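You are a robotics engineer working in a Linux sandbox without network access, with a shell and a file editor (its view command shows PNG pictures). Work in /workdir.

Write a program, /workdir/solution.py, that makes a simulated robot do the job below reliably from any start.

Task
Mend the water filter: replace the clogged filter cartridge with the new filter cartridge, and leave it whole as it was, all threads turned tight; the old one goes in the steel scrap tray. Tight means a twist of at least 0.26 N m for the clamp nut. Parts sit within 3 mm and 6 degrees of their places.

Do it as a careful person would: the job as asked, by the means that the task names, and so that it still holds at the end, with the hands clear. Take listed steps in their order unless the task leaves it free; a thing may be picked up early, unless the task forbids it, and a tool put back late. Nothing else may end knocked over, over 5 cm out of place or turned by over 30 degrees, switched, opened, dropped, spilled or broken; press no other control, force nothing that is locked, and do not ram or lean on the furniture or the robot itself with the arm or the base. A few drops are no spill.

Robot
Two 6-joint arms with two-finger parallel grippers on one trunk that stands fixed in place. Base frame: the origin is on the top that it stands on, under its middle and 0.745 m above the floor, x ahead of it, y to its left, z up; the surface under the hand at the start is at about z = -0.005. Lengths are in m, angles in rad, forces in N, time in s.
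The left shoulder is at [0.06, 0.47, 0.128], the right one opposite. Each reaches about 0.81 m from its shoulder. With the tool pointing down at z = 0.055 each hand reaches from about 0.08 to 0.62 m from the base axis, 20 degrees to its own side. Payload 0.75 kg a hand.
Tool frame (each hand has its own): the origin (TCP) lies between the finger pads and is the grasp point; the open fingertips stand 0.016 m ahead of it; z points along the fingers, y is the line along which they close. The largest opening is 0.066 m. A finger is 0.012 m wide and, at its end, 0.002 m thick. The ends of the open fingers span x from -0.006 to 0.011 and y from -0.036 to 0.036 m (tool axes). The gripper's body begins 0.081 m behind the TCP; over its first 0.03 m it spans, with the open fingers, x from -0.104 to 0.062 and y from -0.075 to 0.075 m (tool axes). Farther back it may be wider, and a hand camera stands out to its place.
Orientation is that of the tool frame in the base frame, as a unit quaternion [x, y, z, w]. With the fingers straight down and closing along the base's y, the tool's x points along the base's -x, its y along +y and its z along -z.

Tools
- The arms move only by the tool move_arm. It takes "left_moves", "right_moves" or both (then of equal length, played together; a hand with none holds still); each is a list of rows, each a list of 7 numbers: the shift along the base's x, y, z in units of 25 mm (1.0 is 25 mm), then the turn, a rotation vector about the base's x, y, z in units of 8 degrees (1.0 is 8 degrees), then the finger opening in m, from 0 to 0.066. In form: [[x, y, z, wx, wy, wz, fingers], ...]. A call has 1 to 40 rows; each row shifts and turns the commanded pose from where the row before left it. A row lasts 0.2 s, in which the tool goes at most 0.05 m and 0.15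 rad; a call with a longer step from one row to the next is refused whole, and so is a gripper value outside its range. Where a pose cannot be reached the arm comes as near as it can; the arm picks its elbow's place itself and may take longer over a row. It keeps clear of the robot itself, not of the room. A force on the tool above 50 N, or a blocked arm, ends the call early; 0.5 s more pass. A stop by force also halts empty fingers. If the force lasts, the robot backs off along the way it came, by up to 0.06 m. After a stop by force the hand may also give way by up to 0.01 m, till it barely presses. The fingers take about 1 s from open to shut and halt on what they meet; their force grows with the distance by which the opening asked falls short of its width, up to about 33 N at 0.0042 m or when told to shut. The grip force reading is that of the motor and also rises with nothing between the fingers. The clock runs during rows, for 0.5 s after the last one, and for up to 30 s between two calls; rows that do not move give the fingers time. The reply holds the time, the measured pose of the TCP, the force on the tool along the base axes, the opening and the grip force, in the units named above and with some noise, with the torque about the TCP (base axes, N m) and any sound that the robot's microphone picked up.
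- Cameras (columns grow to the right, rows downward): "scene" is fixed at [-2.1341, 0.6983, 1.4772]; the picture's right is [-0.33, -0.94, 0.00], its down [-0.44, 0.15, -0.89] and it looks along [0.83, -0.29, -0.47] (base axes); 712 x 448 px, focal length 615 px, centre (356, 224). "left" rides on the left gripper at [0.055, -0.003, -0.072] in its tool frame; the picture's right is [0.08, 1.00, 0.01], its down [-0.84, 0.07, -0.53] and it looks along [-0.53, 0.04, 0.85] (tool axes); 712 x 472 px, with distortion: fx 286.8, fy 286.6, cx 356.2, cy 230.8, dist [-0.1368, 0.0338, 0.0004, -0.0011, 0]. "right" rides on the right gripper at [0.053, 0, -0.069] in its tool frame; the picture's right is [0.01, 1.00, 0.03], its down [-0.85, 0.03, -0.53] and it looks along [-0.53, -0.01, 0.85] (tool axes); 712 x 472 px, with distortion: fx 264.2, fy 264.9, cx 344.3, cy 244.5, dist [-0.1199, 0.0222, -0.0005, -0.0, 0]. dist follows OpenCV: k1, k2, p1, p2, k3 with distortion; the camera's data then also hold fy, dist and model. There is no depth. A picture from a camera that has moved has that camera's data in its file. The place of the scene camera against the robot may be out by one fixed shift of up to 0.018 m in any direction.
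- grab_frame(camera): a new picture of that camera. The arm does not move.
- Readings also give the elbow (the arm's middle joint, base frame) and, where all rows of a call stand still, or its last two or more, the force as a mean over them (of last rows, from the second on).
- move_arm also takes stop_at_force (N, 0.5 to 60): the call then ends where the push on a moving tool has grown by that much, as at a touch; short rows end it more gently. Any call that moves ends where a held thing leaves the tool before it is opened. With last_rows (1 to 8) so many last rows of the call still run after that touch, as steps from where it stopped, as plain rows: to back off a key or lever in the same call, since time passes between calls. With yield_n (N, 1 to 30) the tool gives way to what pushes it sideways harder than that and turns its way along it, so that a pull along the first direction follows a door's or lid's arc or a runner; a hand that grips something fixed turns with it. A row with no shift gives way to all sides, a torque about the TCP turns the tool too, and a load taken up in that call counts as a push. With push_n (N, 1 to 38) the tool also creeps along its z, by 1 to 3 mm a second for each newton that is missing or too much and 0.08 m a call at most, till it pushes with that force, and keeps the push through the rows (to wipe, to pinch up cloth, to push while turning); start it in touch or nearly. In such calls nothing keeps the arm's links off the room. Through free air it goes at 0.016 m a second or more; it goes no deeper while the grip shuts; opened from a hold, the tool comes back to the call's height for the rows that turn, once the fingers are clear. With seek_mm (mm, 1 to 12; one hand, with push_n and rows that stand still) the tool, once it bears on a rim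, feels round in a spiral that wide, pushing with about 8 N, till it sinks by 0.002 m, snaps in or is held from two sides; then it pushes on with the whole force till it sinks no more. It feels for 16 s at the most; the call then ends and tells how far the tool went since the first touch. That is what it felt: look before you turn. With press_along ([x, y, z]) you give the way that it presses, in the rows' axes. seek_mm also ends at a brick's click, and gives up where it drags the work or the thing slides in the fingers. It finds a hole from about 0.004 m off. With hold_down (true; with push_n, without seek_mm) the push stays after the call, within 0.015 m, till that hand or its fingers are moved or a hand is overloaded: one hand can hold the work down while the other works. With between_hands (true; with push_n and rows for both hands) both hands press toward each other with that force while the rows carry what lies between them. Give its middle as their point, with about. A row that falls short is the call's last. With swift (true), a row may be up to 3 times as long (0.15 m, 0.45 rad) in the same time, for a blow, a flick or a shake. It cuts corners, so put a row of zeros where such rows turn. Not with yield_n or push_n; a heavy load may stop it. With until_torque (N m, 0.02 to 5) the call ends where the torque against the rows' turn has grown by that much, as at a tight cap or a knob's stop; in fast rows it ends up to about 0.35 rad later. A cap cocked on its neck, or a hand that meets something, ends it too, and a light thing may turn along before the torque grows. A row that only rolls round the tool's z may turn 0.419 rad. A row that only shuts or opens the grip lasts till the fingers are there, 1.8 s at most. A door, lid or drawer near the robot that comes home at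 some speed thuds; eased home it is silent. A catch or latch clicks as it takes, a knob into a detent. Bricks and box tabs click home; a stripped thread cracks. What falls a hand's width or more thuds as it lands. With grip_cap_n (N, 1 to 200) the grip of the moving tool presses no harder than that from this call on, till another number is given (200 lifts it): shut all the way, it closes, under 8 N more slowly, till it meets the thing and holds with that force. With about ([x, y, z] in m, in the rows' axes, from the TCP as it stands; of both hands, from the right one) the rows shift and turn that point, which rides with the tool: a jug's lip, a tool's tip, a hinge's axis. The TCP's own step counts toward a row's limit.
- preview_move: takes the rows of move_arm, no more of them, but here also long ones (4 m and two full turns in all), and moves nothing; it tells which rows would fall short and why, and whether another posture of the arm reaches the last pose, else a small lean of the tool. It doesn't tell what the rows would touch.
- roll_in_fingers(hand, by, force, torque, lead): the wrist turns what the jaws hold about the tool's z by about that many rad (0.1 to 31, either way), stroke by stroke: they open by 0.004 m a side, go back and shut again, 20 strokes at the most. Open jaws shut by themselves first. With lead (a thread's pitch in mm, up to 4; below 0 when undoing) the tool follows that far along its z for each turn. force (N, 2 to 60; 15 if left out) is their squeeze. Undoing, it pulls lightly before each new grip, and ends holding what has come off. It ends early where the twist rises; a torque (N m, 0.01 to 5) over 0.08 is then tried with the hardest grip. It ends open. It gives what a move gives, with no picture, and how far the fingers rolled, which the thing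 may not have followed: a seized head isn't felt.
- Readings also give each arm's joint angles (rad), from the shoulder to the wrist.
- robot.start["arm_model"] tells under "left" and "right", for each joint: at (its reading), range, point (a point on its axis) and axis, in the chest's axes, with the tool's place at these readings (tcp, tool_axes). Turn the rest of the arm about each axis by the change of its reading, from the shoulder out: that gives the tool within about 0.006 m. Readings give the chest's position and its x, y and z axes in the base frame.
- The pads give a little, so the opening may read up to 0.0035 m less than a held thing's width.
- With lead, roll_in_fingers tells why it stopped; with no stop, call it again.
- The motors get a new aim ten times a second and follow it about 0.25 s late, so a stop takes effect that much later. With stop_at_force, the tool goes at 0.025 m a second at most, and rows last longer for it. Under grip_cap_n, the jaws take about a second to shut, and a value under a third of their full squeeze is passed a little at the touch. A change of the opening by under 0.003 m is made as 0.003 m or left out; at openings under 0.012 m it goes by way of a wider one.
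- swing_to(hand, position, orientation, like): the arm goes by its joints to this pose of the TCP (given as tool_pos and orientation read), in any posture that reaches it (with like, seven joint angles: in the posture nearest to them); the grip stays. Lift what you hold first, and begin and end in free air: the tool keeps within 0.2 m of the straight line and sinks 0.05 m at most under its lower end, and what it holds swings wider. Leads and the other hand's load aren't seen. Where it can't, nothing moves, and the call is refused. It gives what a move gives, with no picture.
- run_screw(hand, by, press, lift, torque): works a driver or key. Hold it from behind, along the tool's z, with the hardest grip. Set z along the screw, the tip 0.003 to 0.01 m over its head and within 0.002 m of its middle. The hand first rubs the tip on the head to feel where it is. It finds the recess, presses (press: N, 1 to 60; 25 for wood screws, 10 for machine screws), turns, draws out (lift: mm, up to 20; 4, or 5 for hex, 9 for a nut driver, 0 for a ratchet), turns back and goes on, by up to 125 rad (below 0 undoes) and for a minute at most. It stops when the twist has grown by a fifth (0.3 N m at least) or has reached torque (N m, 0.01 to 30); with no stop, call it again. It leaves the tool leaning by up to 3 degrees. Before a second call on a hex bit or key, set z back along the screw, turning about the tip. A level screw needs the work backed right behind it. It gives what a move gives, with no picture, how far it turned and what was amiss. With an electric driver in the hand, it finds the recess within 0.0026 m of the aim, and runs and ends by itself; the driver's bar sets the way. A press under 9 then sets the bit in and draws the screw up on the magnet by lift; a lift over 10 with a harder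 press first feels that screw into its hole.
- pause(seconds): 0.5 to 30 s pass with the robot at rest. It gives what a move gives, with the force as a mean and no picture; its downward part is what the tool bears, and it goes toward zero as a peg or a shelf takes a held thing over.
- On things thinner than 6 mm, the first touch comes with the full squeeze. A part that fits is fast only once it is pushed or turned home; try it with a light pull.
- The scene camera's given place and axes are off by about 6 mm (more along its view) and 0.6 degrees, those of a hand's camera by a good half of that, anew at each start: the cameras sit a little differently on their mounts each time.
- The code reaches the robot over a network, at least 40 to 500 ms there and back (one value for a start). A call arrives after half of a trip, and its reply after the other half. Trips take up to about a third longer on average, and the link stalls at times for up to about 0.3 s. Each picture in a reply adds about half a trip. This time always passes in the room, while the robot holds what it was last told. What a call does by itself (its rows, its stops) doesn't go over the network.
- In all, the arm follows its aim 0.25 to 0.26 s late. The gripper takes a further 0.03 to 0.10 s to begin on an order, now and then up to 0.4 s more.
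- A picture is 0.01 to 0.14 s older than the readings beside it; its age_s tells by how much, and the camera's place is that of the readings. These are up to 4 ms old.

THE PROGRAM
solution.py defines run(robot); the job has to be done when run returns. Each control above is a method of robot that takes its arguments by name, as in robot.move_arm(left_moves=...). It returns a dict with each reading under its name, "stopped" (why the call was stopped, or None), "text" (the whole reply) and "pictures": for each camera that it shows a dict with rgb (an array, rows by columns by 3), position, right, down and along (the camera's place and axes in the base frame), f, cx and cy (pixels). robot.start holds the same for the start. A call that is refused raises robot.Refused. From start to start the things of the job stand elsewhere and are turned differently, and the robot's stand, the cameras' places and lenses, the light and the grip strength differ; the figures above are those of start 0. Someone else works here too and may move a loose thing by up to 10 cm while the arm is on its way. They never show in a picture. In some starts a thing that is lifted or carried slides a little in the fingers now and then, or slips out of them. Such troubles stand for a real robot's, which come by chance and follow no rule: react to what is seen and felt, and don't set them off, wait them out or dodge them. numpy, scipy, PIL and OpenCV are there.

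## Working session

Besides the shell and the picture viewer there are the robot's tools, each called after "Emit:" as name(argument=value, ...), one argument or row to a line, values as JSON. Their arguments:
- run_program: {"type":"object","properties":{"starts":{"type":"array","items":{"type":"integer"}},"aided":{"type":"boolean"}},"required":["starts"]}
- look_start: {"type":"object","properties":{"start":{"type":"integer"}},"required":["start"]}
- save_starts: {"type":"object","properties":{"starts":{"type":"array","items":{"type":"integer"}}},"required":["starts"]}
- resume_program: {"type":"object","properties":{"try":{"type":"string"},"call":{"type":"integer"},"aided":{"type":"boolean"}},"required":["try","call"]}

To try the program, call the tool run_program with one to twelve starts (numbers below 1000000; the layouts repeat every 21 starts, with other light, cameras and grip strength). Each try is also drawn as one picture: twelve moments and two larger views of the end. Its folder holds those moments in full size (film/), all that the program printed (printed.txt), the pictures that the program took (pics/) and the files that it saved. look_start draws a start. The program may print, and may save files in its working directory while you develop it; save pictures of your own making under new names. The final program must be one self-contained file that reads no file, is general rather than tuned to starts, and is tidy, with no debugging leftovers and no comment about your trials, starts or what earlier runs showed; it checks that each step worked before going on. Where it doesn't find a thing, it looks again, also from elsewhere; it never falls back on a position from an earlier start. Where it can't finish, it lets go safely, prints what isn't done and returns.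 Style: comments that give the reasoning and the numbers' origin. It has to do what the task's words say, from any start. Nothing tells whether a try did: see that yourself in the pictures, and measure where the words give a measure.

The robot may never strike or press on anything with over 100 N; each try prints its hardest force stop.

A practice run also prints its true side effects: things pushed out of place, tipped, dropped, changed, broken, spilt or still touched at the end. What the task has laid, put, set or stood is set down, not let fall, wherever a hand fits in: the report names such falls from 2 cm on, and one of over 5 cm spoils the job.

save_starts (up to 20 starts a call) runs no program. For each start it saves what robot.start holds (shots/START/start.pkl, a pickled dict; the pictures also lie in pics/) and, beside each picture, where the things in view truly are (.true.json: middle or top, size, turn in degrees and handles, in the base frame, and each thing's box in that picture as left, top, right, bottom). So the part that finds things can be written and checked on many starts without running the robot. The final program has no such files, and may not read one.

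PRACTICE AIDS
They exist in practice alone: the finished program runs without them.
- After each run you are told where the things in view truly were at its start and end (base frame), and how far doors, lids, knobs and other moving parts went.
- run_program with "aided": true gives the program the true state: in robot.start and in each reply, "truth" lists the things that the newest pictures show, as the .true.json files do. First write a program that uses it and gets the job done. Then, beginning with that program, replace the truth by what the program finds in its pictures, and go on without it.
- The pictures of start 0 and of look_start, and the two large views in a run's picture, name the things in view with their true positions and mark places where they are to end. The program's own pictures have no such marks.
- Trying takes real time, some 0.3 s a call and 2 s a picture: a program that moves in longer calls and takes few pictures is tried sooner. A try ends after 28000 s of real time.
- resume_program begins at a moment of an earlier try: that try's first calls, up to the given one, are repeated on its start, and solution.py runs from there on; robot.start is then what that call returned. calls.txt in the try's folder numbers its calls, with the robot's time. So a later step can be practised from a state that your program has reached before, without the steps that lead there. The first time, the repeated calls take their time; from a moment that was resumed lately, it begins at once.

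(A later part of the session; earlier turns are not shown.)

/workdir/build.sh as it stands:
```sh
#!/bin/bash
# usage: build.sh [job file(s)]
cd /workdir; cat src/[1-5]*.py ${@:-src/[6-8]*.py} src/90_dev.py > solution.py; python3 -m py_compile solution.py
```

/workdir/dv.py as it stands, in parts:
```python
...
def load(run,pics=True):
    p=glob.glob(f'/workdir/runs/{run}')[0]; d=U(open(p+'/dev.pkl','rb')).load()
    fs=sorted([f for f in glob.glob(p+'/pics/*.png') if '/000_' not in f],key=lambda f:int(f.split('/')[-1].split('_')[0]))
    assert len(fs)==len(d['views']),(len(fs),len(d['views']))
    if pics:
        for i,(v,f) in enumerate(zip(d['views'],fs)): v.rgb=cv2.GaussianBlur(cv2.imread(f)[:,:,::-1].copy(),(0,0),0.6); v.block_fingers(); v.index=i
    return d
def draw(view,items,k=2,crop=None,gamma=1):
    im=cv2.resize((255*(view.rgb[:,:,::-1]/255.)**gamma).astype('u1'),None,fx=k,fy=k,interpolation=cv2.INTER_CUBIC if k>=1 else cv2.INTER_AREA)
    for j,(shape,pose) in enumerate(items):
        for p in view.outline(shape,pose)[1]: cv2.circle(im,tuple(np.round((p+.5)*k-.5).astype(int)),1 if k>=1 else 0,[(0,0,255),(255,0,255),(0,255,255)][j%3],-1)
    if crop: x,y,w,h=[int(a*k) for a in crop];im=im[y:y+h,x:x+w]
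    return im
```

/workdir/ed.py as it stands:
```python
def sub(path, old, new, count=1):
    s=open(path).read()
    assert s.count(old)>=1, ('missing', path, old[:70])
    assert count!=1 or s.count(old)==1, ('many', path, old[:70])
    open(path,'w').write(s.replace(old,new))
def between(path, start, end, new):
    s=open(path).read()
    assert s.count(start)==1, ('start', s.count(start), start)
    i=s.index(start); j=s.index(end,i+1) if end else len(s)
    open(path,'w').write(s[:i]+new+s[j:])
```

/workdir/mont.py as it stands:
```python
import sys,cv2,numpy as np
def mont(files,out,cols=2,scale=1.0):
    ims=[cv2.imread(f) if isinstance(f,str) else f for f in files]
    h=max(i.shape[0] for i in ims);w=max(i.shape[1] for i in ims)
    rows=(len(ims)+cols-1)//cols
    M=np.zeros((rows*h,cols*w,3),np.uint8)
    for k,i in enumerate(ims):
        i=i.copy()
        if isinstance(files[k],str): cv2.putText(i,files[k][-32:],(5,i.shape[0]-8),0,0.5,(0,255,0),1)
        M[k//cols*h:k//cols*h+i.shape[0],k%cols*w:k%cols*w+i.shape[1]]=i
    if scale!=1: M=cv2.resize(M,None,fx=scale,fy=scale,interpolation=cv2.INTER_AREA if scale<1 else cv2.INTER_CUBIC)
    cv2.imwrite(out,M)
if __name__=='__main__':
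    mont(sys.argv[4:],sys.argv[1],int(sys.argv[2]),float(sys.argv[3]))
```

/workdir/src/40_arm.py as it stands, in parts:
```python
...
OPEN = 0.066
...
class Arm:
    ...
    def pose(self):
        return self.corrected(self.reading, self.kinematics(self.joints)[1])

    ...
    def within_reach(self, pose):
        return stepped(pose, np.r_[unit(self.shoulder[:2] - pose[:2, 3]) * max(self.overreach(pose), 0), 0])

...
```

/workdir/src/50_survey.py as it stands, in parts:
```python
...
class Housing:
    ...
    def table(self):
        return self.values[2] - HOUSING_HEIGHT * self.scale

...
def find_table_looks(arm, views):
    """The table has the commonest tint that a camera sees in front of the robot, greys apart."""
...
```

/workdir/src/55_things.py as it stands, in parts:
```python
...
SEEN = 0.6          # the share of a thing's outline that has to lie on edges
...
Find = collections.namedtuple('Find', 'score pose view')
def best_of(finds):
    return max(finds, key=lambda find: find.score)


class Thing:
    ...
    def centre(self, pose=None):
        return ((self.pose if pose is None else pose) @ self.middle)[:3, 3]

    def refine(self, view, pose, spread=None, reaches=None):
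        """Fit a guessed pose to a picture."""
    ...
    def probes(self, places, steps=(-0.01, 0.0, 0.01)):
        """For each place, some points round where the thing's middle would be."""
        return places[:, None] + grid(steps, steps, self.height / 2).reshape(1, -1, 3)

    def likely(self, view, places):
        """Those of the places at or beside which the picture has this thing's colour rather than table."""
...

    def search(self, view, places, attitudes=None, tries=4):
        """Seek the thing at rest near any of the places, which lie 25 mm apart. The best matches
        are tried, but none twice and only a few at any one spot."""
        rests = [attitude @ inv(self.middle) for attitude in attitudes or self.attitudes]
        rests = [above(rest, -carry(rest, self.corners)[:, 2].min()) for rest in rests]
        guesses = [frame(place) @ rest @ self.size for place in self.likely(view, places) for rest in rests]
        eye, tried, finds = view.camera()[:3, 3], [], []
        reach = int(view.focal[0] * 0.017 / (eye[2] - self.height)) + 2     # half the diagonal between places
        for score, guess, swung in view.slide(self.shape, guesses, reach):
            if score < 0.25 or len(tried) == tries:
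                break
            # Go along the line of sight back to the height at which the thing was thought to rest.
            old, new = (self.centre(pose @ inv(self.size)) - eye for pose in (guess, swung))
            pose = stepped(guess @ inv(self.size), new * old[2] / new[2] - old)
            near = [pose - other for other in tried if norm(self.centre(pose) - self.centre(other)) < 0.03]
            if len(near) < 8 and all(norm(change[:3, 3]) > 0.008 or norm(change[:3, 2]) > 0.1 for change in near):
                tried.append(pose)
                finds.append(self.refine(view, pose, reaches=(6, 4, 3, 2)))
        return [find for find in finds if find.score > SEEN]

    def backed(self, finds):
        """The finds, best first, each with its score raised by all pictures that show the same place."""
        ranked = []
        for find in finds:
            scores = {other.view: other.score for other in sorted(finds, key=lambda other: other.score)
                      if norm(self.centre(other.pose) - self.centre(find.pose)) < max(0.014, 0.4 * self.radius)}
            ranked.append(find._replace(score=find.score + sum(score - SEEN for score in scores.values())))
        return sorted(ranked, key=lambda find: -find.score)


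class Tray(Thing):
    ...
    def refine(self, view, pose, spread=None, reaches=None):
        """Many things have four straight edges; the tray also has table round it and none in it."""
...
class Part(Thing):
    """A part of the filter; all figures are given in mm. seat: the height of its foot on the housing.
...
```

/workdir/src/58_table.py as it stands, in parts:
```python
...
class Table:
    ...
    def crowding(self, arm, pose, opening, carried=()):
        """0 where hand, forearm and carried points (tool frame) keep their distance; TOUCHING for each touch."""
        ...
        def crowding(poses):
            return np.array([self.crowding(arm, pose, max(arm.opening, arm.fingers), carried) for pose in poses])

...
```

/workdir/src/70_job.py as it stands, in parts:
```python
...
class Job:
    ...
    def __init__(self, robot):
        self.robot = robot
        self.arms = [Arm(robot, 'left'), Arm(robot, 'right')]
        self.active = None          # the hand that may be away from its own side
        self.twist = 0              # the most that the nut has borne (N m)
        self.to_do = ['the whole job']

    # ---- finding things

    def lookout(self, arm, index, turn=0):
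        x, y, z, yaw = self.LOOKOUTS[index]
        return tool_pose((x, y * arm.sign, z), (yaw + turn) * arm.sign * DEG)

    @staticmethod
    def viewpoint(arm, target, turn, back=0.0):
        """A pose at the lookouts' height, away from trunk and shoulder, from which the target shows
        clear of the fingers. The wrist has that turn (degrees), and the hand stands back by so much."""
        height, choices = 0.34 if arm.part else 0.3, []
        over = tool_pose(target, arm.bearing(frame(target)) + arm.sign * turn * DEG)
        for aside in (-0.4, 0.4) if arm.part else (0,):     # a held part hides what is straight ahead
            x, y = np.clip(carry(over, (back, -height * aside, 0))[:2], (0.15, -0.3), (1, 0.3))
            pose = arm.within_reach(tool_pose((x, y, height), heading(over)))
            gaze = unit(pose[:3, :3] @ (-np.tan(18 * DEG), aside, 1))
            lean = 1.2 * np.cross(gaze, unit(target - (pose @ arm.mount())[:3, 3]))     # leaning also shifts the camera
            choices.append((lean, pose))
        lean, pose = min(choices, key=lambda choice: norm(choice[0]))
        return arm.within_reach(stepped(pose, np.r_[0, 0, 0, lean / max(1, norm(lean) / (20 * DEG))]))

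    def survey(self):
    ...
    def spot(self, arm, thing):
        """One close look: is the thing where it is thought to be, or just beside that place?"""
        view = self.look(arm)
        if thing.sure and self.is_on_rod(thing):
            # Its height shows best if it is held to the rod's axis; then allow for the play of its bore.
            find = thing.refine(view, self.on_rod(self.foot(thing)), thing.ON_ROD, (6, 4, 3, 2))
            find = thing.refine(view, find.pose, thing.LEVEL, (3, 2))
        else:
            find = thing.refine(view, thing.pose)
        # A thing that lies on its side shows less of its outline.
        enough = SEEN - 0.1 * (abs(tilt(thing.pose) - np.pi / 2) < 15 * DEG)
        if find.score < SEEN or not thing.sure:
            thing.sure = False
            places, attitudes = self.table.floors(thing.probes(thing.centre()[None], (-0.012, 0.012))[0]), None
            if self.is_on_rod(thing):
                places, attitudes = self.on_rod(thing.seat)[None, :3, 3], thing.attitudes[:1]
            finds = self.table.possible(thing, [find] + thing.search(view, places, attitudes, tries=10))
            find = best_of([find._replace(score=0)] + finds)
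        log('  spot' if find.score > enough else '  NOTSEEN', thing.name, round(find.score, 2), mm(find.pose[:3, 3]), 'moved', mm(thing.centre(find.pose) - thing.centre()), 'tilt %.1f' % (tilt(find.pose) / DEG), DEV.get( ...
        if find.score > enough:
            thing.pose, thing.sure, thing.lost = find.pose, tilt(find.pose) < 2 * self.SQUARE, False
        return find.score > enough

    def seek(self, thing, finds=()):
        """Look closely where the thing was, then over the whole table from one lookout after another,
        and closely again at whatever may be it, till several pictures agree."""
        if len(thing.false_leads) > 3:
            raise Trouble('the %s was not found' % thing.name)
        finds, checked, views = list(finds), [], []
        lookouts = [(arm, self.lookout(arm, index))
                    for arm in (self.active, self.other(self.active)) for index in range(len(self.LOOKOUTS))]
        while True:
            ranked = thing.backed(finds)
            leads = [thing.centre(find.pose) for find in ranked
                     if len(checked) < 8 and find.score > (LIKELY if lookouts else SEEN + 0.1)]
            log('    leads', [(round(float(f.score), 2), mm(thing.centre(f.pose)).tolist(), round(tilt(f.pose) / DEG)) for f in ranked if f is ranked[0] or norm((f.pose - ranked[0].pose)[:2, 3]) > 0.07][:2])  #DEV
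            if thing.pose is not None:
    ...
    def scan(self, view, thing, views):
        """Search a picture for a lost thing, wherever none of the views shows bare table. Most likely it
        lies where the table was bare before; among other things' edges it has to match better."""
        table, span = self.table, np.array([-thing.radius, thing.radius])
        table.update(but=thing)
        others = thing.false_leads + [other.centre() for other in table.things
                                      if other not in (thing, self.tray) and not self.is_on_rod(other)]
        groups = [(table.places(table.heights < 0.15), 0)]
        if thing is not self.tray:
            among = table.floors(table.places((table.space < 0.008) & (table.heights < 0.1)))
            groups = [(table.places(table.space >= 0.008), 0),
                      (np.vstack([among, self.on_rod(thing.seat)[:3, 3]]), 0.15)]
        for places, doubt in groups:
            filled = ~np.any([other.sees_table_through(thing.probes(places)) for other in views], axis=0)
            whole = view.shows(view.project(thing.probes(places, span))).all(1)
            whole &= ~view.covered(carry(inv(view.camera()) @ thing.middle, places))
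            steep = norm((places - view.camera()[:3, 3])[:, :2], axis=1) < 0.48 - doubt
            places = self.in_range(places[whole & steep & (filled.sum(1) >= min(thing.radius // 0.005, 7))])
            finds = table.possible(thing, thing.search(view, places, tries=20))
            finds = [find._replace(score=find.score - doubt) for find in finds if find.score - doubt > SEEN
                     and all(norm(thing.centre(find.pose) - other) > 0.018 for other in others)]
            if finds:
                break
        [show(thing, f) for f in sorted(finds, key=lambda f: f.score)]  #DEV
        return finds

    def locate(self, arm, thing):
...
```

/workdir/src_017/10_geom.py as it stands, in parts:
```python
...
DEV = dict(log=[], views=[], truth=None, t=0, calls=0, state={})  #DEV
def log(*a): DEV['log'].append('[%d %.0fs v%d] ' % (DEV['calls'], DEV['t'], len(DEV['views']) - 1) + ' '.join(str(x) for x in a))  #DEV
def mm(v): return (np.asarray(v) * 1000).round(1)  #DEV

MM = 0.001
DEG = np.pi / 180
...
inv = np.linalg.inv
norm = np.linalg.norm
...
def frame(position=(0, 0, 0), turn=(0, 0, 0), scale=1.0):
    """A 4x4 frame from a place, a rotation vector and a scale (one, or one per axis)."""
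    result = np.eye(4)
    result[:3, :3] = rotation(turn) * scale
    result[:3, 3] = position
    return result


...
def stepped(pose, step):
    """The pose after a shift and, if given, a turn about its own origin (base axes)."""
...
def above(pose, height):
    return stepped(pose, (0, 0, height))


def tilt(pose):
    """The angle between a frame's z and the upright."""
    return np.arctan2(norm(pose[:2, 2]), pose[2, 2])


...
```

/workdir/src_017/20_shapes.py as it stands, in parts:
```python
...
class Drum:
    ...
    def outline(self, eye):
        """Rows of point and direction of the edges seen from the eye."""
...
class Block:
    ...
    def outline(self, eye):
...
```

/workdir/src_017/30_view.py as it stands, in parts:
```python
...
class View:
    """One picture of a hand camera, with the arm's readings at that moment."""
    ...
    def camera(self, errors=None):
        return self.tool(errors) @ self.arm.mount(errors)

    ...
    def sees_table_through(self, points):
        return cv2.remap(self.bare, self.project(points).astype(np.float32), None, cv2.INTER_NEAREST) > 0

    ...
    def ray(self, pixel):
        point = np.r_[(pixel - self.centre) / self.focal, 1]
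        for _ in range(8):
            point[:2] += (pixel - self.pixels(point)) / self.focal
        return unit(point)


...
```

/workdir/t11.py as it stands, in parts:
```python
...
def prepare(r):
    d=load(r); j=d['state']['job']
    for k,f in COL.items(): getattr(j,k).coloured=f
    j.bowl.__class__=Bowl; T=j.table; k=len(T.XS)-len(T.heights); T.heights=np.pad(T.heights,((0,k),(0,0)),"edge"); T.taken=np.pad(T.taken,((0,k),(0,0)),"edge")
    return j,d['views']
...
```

View /workdir/v/a.png

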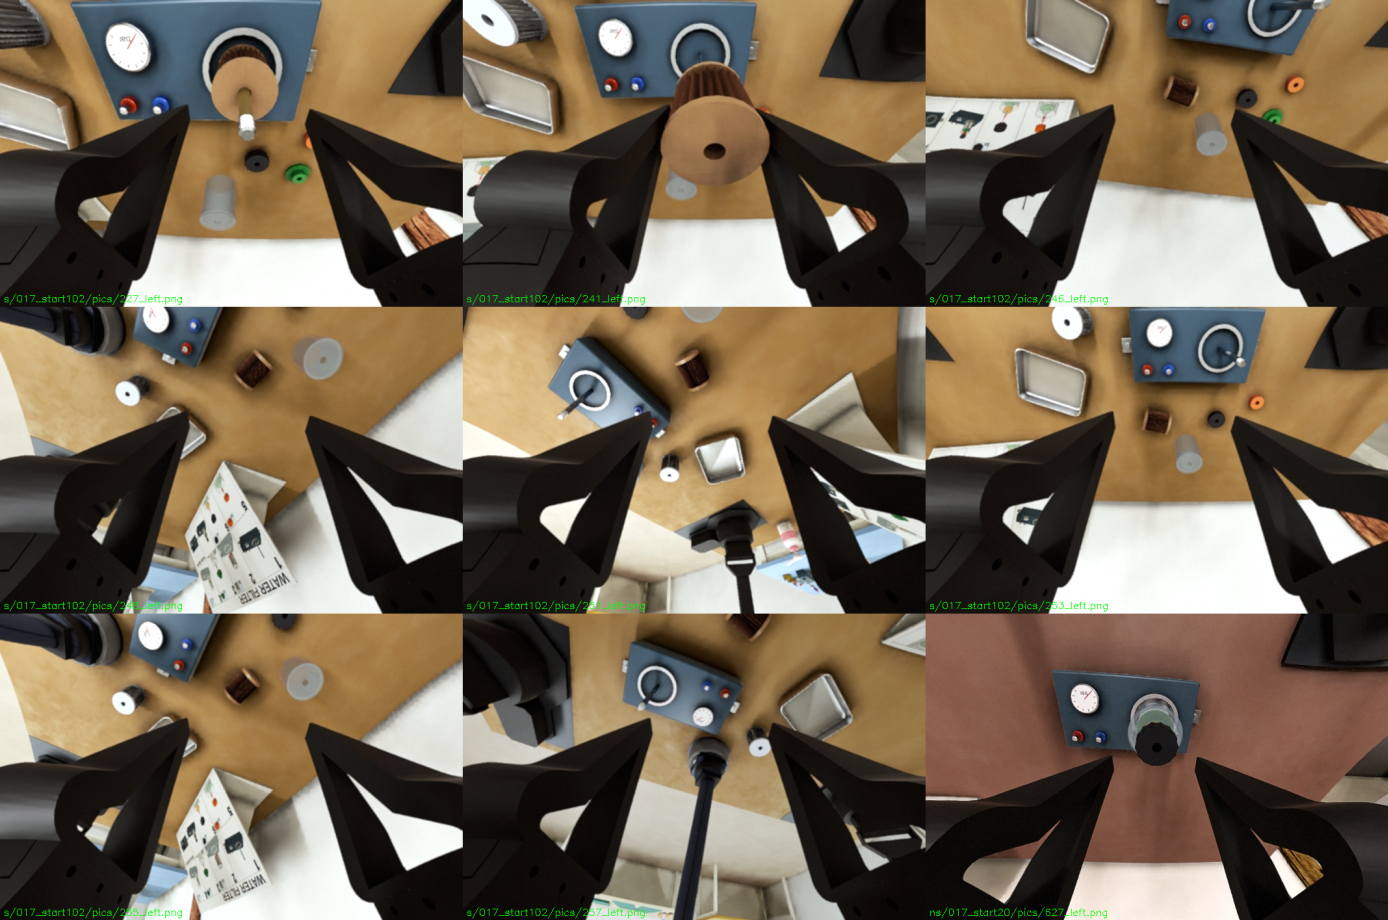

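```bash
cd /workdir && ./build.sh; grep -H "\(spot\|NOTSEEN\) \(new\|clogged\) cartridge.*tilt \(8\|9\)[0-9]\." runs/01*/log.txt | sed 's/log.txt:\[[0-9]* [0-9]*s//; s/  */ /g' | cut -c6-70 | head; python3 - <<'E'
from t11 import *
import json
j,V=prepare('016_start5'); v=V[79]; a=draw(v,v.fits[-1:],4,(315,65,120,125))
j,V=prepare('014_start18'); v=V[30]; ims=[a]; t=j.old; t.sure=False
for n,px in (('246',(393,140)),('248',(390,95)),('251',(354,95))):
    p=json.load(open(f'runs/017_start102/pics/{n}_left.json')); p['rgb']=cv2.imread(f'runs/017_start102/pics/{n}_left.png')[:,:,::-1]
    arm=v.arm; arm.errors*=0; w=View(arm,p); w.blocked*=0; find_table_looks(arm,[w])
    c=w.camera(); r=c[:3,:3]@w.ray(np.array(px,float)); q=c[:3,3]+r*(0.022-c[2,3])/r[2]; q[2]=0
    s=Part.refine; out=[]
    def S(view,pose,*a,**k):
        f=s(t,view,pose,*a,**k); out.append((f,DEV['colour'])); return f
    t.refine=S; t.search(w,q[None],tries=8)
    print(n,q,arm.table_looks,(~w.sees_table_through(t.probes(q[None]))).sum(),len(t.likely(w,q[None])),[(round(float(f.score),2),round(tilt(f.pose)/DEG),c.tolist()) for f,c in out][:4])
    f=best_of([f for f,c in out]); ims.append(draw(w,[(t.shape,inv(c)@f.pose@t.size)],6,(px[0]-40,px[1]-40,80,80)))
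mont(ims,'v/a.png',4,0.8)
E
```

```text
013_start6/ v80] spot clogged cartridge 0.88 [ 354. -141.5 11.9] 
013_start6/ v123] NOTSEEN new cartridge 0.04 [156. -25.3 2.7] mov
016_start2/ v80] spot clogged cartridge 0.95 [444.5 17. 16.9] mov
016_start5/ v79] NOTSEEN new cartridge 0.59 [ 329.2 -122.2 18.2] 
246 [0.2878 0.0778 0.    ] [0.2597 0.5113 4.7683] 9 1 [(0.67, 89, [52.5, 29.0, 17.0]), (0.44, 91, [60.0, 36.0, 21.0]), (0.53, 89, [47.0, 25.0, 15.0]), (0.47, 45, [42.0, 21.0, 12.0])]
248 [0.2924 0.0747 0.    ] [0.2562 0.5015 4.7767] 9 1 [(0.9, 90, [47.0, 25.0, 14.0]), (0.51, 90, [34.0, 16.0, 9.0]), (0.52, 43, [38.0, 18.5, 11.0]), (0.59, 3, [35.0, 17.0, 10.0])]
251 [0.292  0.0662 0.    ] [0.2262 0.4508 4.9421] 9 1 [(0.72, 95, [42.5, 22.0, 13.5]), (0.41, 90, [35.0, 17.0, 10.0]), (0.56, 1, [44.0, 25.5, 8.0]), (0.48, 92, [32.0, 16.0, 6.0])]
```

View /workdir/v/a.png

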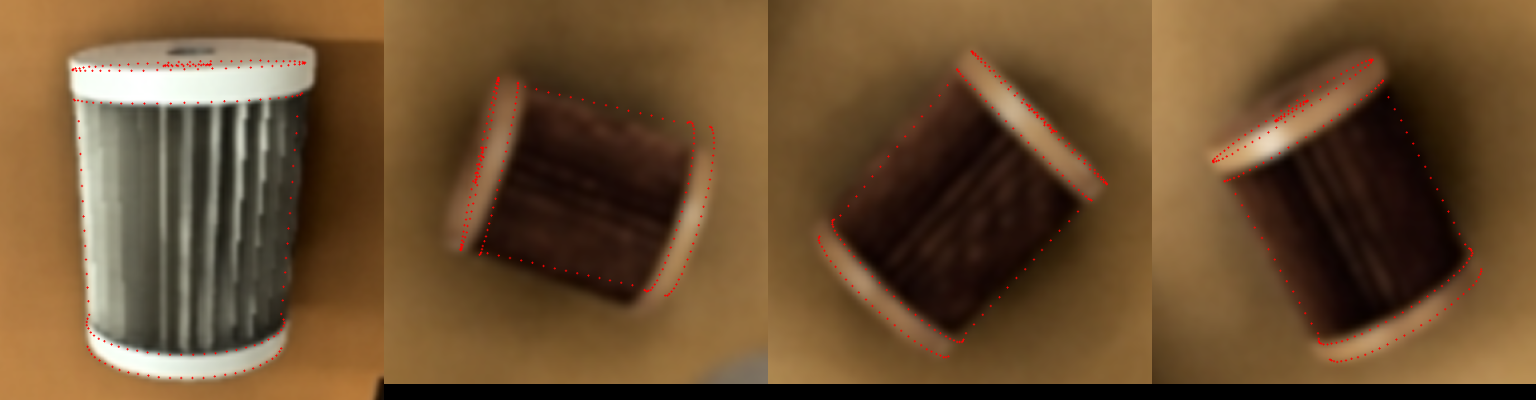

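```bash
cd /workdir && F=($(ls runs/017_start102/pics/*.png | sort -t/ -k4 -n | tail -46)); python3 mont.py v/a.png 8 0.27 ${F[@]}
```

```text
(no output)
```

View /workdir/v/a.png

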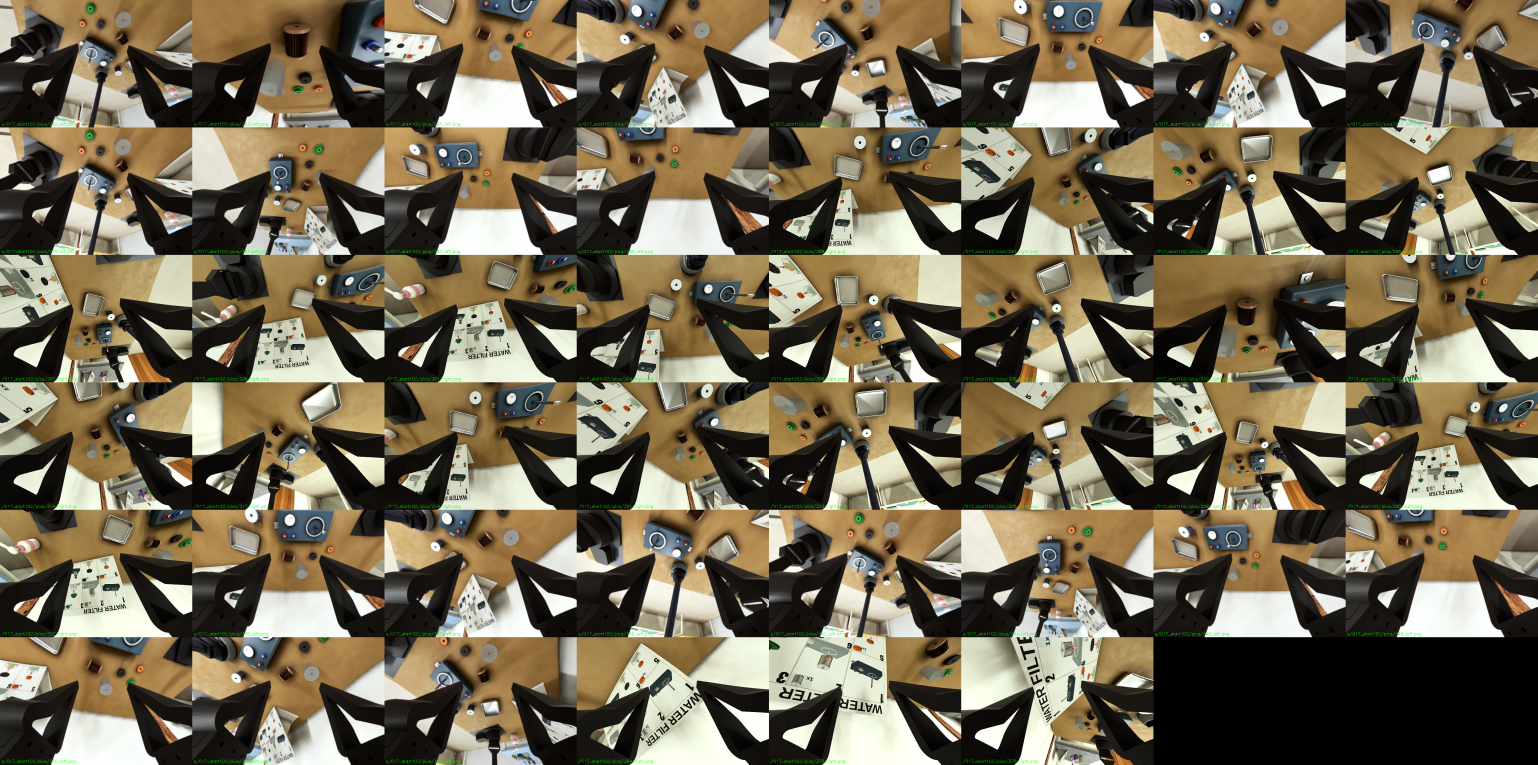

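```bash
cd /workdir && cat > t15.py <<'E'
from t11 import *
import json
ims=[]
j,V=prepare('016_start5'); v=V[79]; t=j.new; t.sure=False
f=best_of(t.search(v,t.probes(np.array([[0.3235,-0.0954,j.table.level]]),(-0.012,0.012))[0]*(1,1,0)+(0,0,j.table.level),tries=10)+[Find(0,t.pose,v)]); print(round(f.score,2),mm(t.centre(f.pose)))
ims.append(draw(v,[(t.shape,inv(v.camera())@f.pose@t.size)],3,(295,45,160,160)))
j,V=prepare('014_start18'); t=j.old; t.sure=False
for n,px,k in (('263_left',(385,150),3),('310_right',(350,200),3),('246_left',(393,140),6),('248_left',(390,95),6),('251_left',(354,95),6)):
    p=json.load(open(f'runs/017_start102/pics/{n}.json')); p['rgb']=cv2.imread(f'runs/017_start102/pics/{n}.png')[:,:,::-1]
    arm=j.arms['right' in n]; arm.errors*=0; w=View(arm,p); w.blocked*=0; find_table_looks(arm,[w])
    c=w.camera(); r=c[:3,:3]@w.ray(np.array(px,float)); q=c[:3,3]+r*(0.022-c[2,3])/r[2]; q[2]=0
    s=Part.refine; out=[]
    def S(view,pose,*a,**k):
        f=s(t,view,pose,*a,**k); out.append((f,DEV['colour'])); return f
    t.refine=S; t.search(w,q[None],tries=8)
    f=best_of([f for f,c in out]); print(n,mm(t.centre(f.pose)),[(round(float(f.score),2),round(tilt(f.pose)/DEG)) for f,c in out],out[0][1])
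    h=240//k; ims.append(draw(w,[(t.shape,inv(c)@f.pose@t.size)],k,(px[0]-h,px[1]-h,2*h,2*h),0.6))
mont(ims,'v/a.png',6,0.55)
E
python3 t15.py
```

```text
0 [323.5 -95.4  19.1]
263_left [293.1  70.1  22.5] [(0.46, 89), (0.38, 43), (0.37, 89), (0.31, 46), (0.33, 90), (0.35, 44), (0.31, 90), (0.31, 46)] [47.  25.5 16.5]
310_right [293.9  55.1  19.4] [(0.37, 47), (0.47, 46), (0.47, 91), (0.39, 89), (0.45, 89), (0.34, 47), (0.36, 46), (0.45, 2)] [18.5  7.5  5. ]
246_left [288.6  79.6  14. ] [(0.67, 89), (0.44, 91), (0.53, 89), (0.47, 45), (0.56, 4), (0.55, 90), (0.52, 41), (0.54, 90)] [52.5 29.  17. ]
248_left [294.6  71.4  19.8] [(0.9, 90), (0.51, 90), (0.52, 43), (0.59, 3), (0.49, 42), (0.54, 45), (0.41, 91), (0.51, 87)] [47. 25. 14.]
251_left [288.6  59.5  12.1] [(0.72, 95), (0.41, 90), (0.56, 1), (0.48, 92), (0.52, 90), (0.42, 41), (0.53, 42), (0.46, 89)] [42.5 22.  13.5]
```

View /workdir/v/a.png

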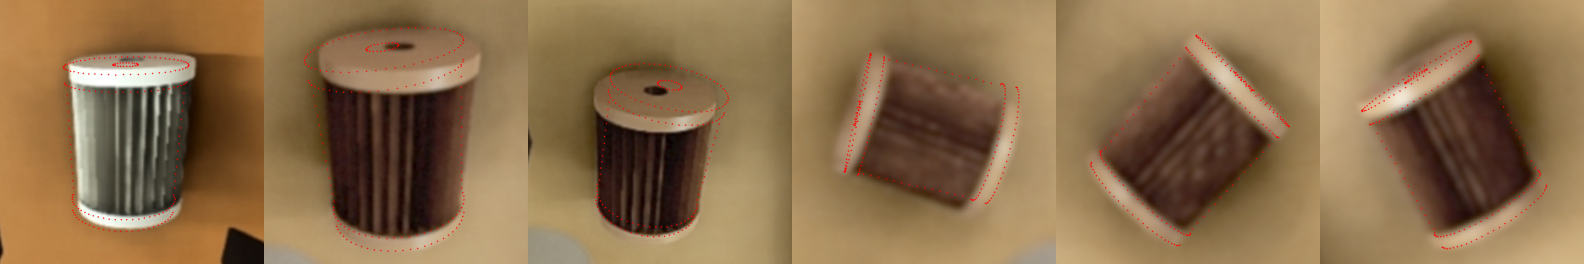

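```bash
cd /workdir && python3 - <<'E'
from ed import *
T='src/55_things.py'
sub(T,"""        return [find for find in finds if find.score > SEEN]
""",'''        if finds and not self.sure:
            finds.append(self.polish(view, best_of(finds)))
        return [find for find in finds if find.score > least]

    def polish(self, view, find):
        """A middling fit may have caught a neighbouring edge, such as a pleat: start it again from all round."""
        steps = np.vstack([np.diag((3 * MM, 3 * MM, 0, 0, 0, 7 * DEG))[[0, 1, 5]] * k for k in (-2, -1, 1, 2)])
        for _ in range(3):
            if 0.35 < find.score < 0.85:
                starts = [stepped(find.pose @ self.middle, step) @ inv(self.middle) for step in steps]
                better = best_of([self.refine(view, start, reaches=(4, 3, 2)) for start in starts])
                if better.score < find.score + 0.03:
                    break
                find = better
        return find
''')
sub(T,"def search(self, view, places, attitudes=None, tries=4):","def search(self, view, places, attitudes=None, tries=4, least=SEEN):")
E
./build.sh; sed -i 's/for f,c in out\],out/for f,c in sorted(out,key=lambda o:-o[0].score)[:3]],len(out),out/' t15.py; python3 t15.py
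```

```text
0.92 [325.4 -93.8  19.3]
263_left [291.2  70.5  22.4] [(0.95, 90), (0.94, 90), (0.46, 89)] 20 [47.  25.5 16.5]
310_right [296.4  56.1  22.4] [(0.9, 91), (0.72, 92), (0.7, 92)] 44 [18.5  7.5  5. ]
246_left [291.3  78.2  15.5] [(0.81, 90), (0.78, 89), (0.78, 87)] 32 [52.5 29.  17. ]
248_left [294.6  71.4  19.8] [(0.9, 90), (0.59, 3), (0.54, 45)] 8 [47. 25. 14.]
251_left [288.7  59.4  13. ] [(0.86, 97), (0.84, 98), (0.82, 98)] 20 [42.5 22.  13.5]
```

View /workdir/v/a.png

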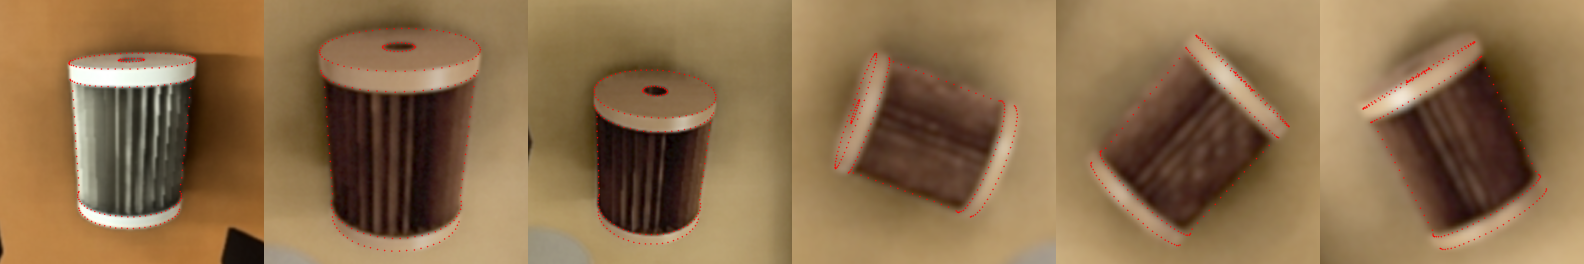

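```bash
cd /workdir && python3 - <<'E'
from ed import *
T='src/55_things.py'; J='src/70_job.py'
sub(T,"""        if finds and not self.sure:
            finds.append(self.polish(view, best_of(finds)))
        return [find for find in finds if find.score > least]
""","""        return finds
""")
sub(T,", tries=4, least=SEEN):",", tries=4):")
between(T,"        steps = np.vstack([np.diag((3 * MM","    def backed(",'''        steps = [k * np.array(step) for k in (-2, -1, 1, 2)
                 for step in ((3 * MM, 0, 0), (0, 3 * MM, 0), (0, 0, 0, 0, 0, 7 * DEG))]
        while 0.3 < find.score < 0.85:
            starts = [stepped(find.pose @ self.middle, step) @ inv(self.middle) for step in steps]
            better = best_of([self.refine(view, start, reaches=(4, 3, 2)) for start in starts])
            if better.score < find.score + 0.04:
                break
            find = better
        return find

''')
sub(J,"finds, checked, views = list(finds), [], []","finds, checked, views = [find for find in finds if find.score > SEEN], [], []")
sub(J,"""        # A thing that lies on its side shows less of its outline.
        enough = SEEN - 0.1 * (abs(tilt(thing.pose) - np.pi / 2) < 15 * DEG)
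""","")
sub(J,"> enough","> SEEN",0)
sub(J,"""            find = best_of([find._replace(score=0)] + finds)
""","""            find = best_of([find._replace(score=0)] + thing.polished(finds))
""")
sub(J,"""            finds = [find._replace(score=find.score - doubt) for find in finds if""","""            finds += [] if doubt else thing.polished(finds)
            finds = [find._replace(score=find.score - doubt) for find in finds if""")
between(T,"    def polish(self","    def backed(",'''    def polished(self, finds):
        """The two best finds. A middling fit may have caught a neighbouring edge, such as a pleat,
        so it is started again from all round for as long as that helps."""
        steps = [k * np.array(step) for k in (-2, -1, 1, 2)
                 for step in ((3 * MM, 0, 0), (0, 3 * MM, 0), (0, 0, 0, 0, 0, 7 * DEG))]
        results = []
        for find in sorted(finds, key=lambda find: -find.score)[:2]:
            while 0.3 < find.score < 0.85:
                starts = [stepped(find.pose @ self.middle, step) @ inv(self.middle) for step in steps]
                better = best_of([self.refine(find.view, start, reaches=(4, 3, 2)) for start in starts])
                if better.score < find.score + 0.04:
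                    break
                find = better
            results.append(find)
        return results

''')
between(J,"    @staticmethod\n    def viewpoint(","        height, choices = 0.34",'''    def viewpoint(self, arm, target, turn, back=0.0):
        """A pose at the lookouts' height, away from trunk, shoulder and tall things, from which the target
        shows clear of the fingers. The wrist has that turn (degrees), and the hand stands back by so much."""
''')
sub(J,"""        return arm.within_reach(stepped(pose, np.r_[0, 0, 0, lean / max(1, norm(lean) / (20 * DEG))]))
""","""        pose = stepped(pose, np.r_[0, 0, 0, lean / max(1, norm(lean) / (20 * DEG))])
        crowded = self.table is not None and self.table.crowding(arm, above(pose, 0.3 - height), OPEN) > 0.5
        return arm.within_reach(above(pose, 0.05 * crowded))
""")
sub(J,"""        self.active = None          # the hand""","""        self.housing = self.table = None
        self.active = None          # the hand""")
E
./build.sh; cat > t16.py <<'E'
# redo the logged close looks that failed or were unsure
from t11 import *
for r in sys.argv[1:]:
    L=[l for l in open(f'runs/{r}/log.txt') if 'UNSURE centre' in l and 'tray' not in l]
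    L=[l for l in L if float(re.search(r'[a-z] (-?[\d.]+) \[',l)[1])<0.85]
    if not L: continue
    j,V=prepare(r)
    for l in L[:6]:
        i=int(re.search(r' v(\d+)\]',l)[1]); t=[t for t in j.table.things if t.name in l[:60]][0]; t.sure=False
        c=np.array(re.search(r'centre \[([^]]*)\]',l)[1].split(),float)*MM; c-=np.array(re.search(r'moved \[([^]]*)\]',l)[1].split(),float)*MM
        t.pose=frame(c)@inv(t.middle); j.look=lambda arm:V[i]; V[i].fits=[]; t0=time.time(); ok=j.spot(V[i].arm,t)
        nm={'new cartridge':'filter cartridge','clogged cartridge':'clogged filter cartridge'}.get(t.name,t.name)
        tr=[x for x in V[i].truth if x['name']==nm and 'centre' in x]
        new=re.search(r'[a-z] (-?[\d.]+) \[',DEV['log'][-1])[1]; old=re.search(r'[a-z] (-?[\d.]+) \[',l)[1]
        off=tr and round(norm((tr[0]['centre']-c)[:2])*1000)
        if ok or (tr and off<25): print(r,i,t.name[:9],old,'->',new,'off',off,ok and (tr and round(norm(tr[0]['centre']-t.centre())*1000),round(tilt(t.pose)/DEG),tr and tr[0]['tilt']))
E
python3 t16.py $(ls runs | grep "^01[3456]")
```

```text
013_start2 27 clamp nut 0.82 -> 0.85 off 4 (4, 1, 0)
013_start2 41 filter bo 0.7 -> 0.81 off [] ([], 80, [])
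013_start2 48 filter bo 0.69 -> 0.75 off [] ([], 83, [])
013_start4 24 clamp nut 0.1 -> 0.6 off 66 (97, 45, 180)
013_start4 34 clamp nut 0.83 -> 0.84 off 8 (7, 1, 0)
013_start4 55 filter bo 0.8 -> 0.59 off 9 False
013_start6 86 clogged c 0.82 -> 0.82 off 4 (4, 1, 0)
013_start9 43 filter bo 0.65 -> 0.7 off 235 (273, 3, 90)
014_start11 47 new cartr 0.83 -> 0.82 off 6 (5, 0, 0)
014_start13 55 new cartr 0.84 -> 0.85 off 1 (2, 0, 0)
014_start16 47 new cartr 0.81 -> 0.82 off 1 (2, 1, 0)
014_start3 50 new cartr 0.73 -> 0.73 off 2 (4, 4, 0)
015_start25 45 clogged c 0.8 -> 0.8 off 9 (7, 1, 0)
015_start25 63 filter bo 0.8 -> 0.91 off 9 (9, 1, 0)
015_start27 47 new cartr 0.84 -> 0.85 off 3 (3, 2, 0)
015_start31 45 clogged c 0.77 -> 0.77 off 8 (3, 2, 0)
015_start50 47 new cartr 0.83 -> 0.83 off 2 (3, 0, 0)
015_start53 50 new cartr 0.84 -> 0.86 off 7 (6, 0, 0)
016_start2 86 clogged c 0.81 -> 0.81 off [] ([], 1, [])
016_start2 93 new cartr 0.84 -> 0.84 off 3 (2, 0, 0)
016_start5 75 new cartr 0.05 -> 0.6 off 51 (14, 0, 90)
016_start5 79 new cartr 0.59 -> 0.52 off 4 False
016_start9 54 clamp nut 0.77 -> 0.77 off 156 (783, 99, 0)
016_start9 115 clamp nut 0.58 -> 0.68 off 414 (846, 90, 0)
016_start9 132 clamp nut 0.75 -> 0.8 off 116 (748, 90, 0)
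016_start9 133 clamp nut 0.45 -> 0.67 off 114 (764, 2, 0)
```

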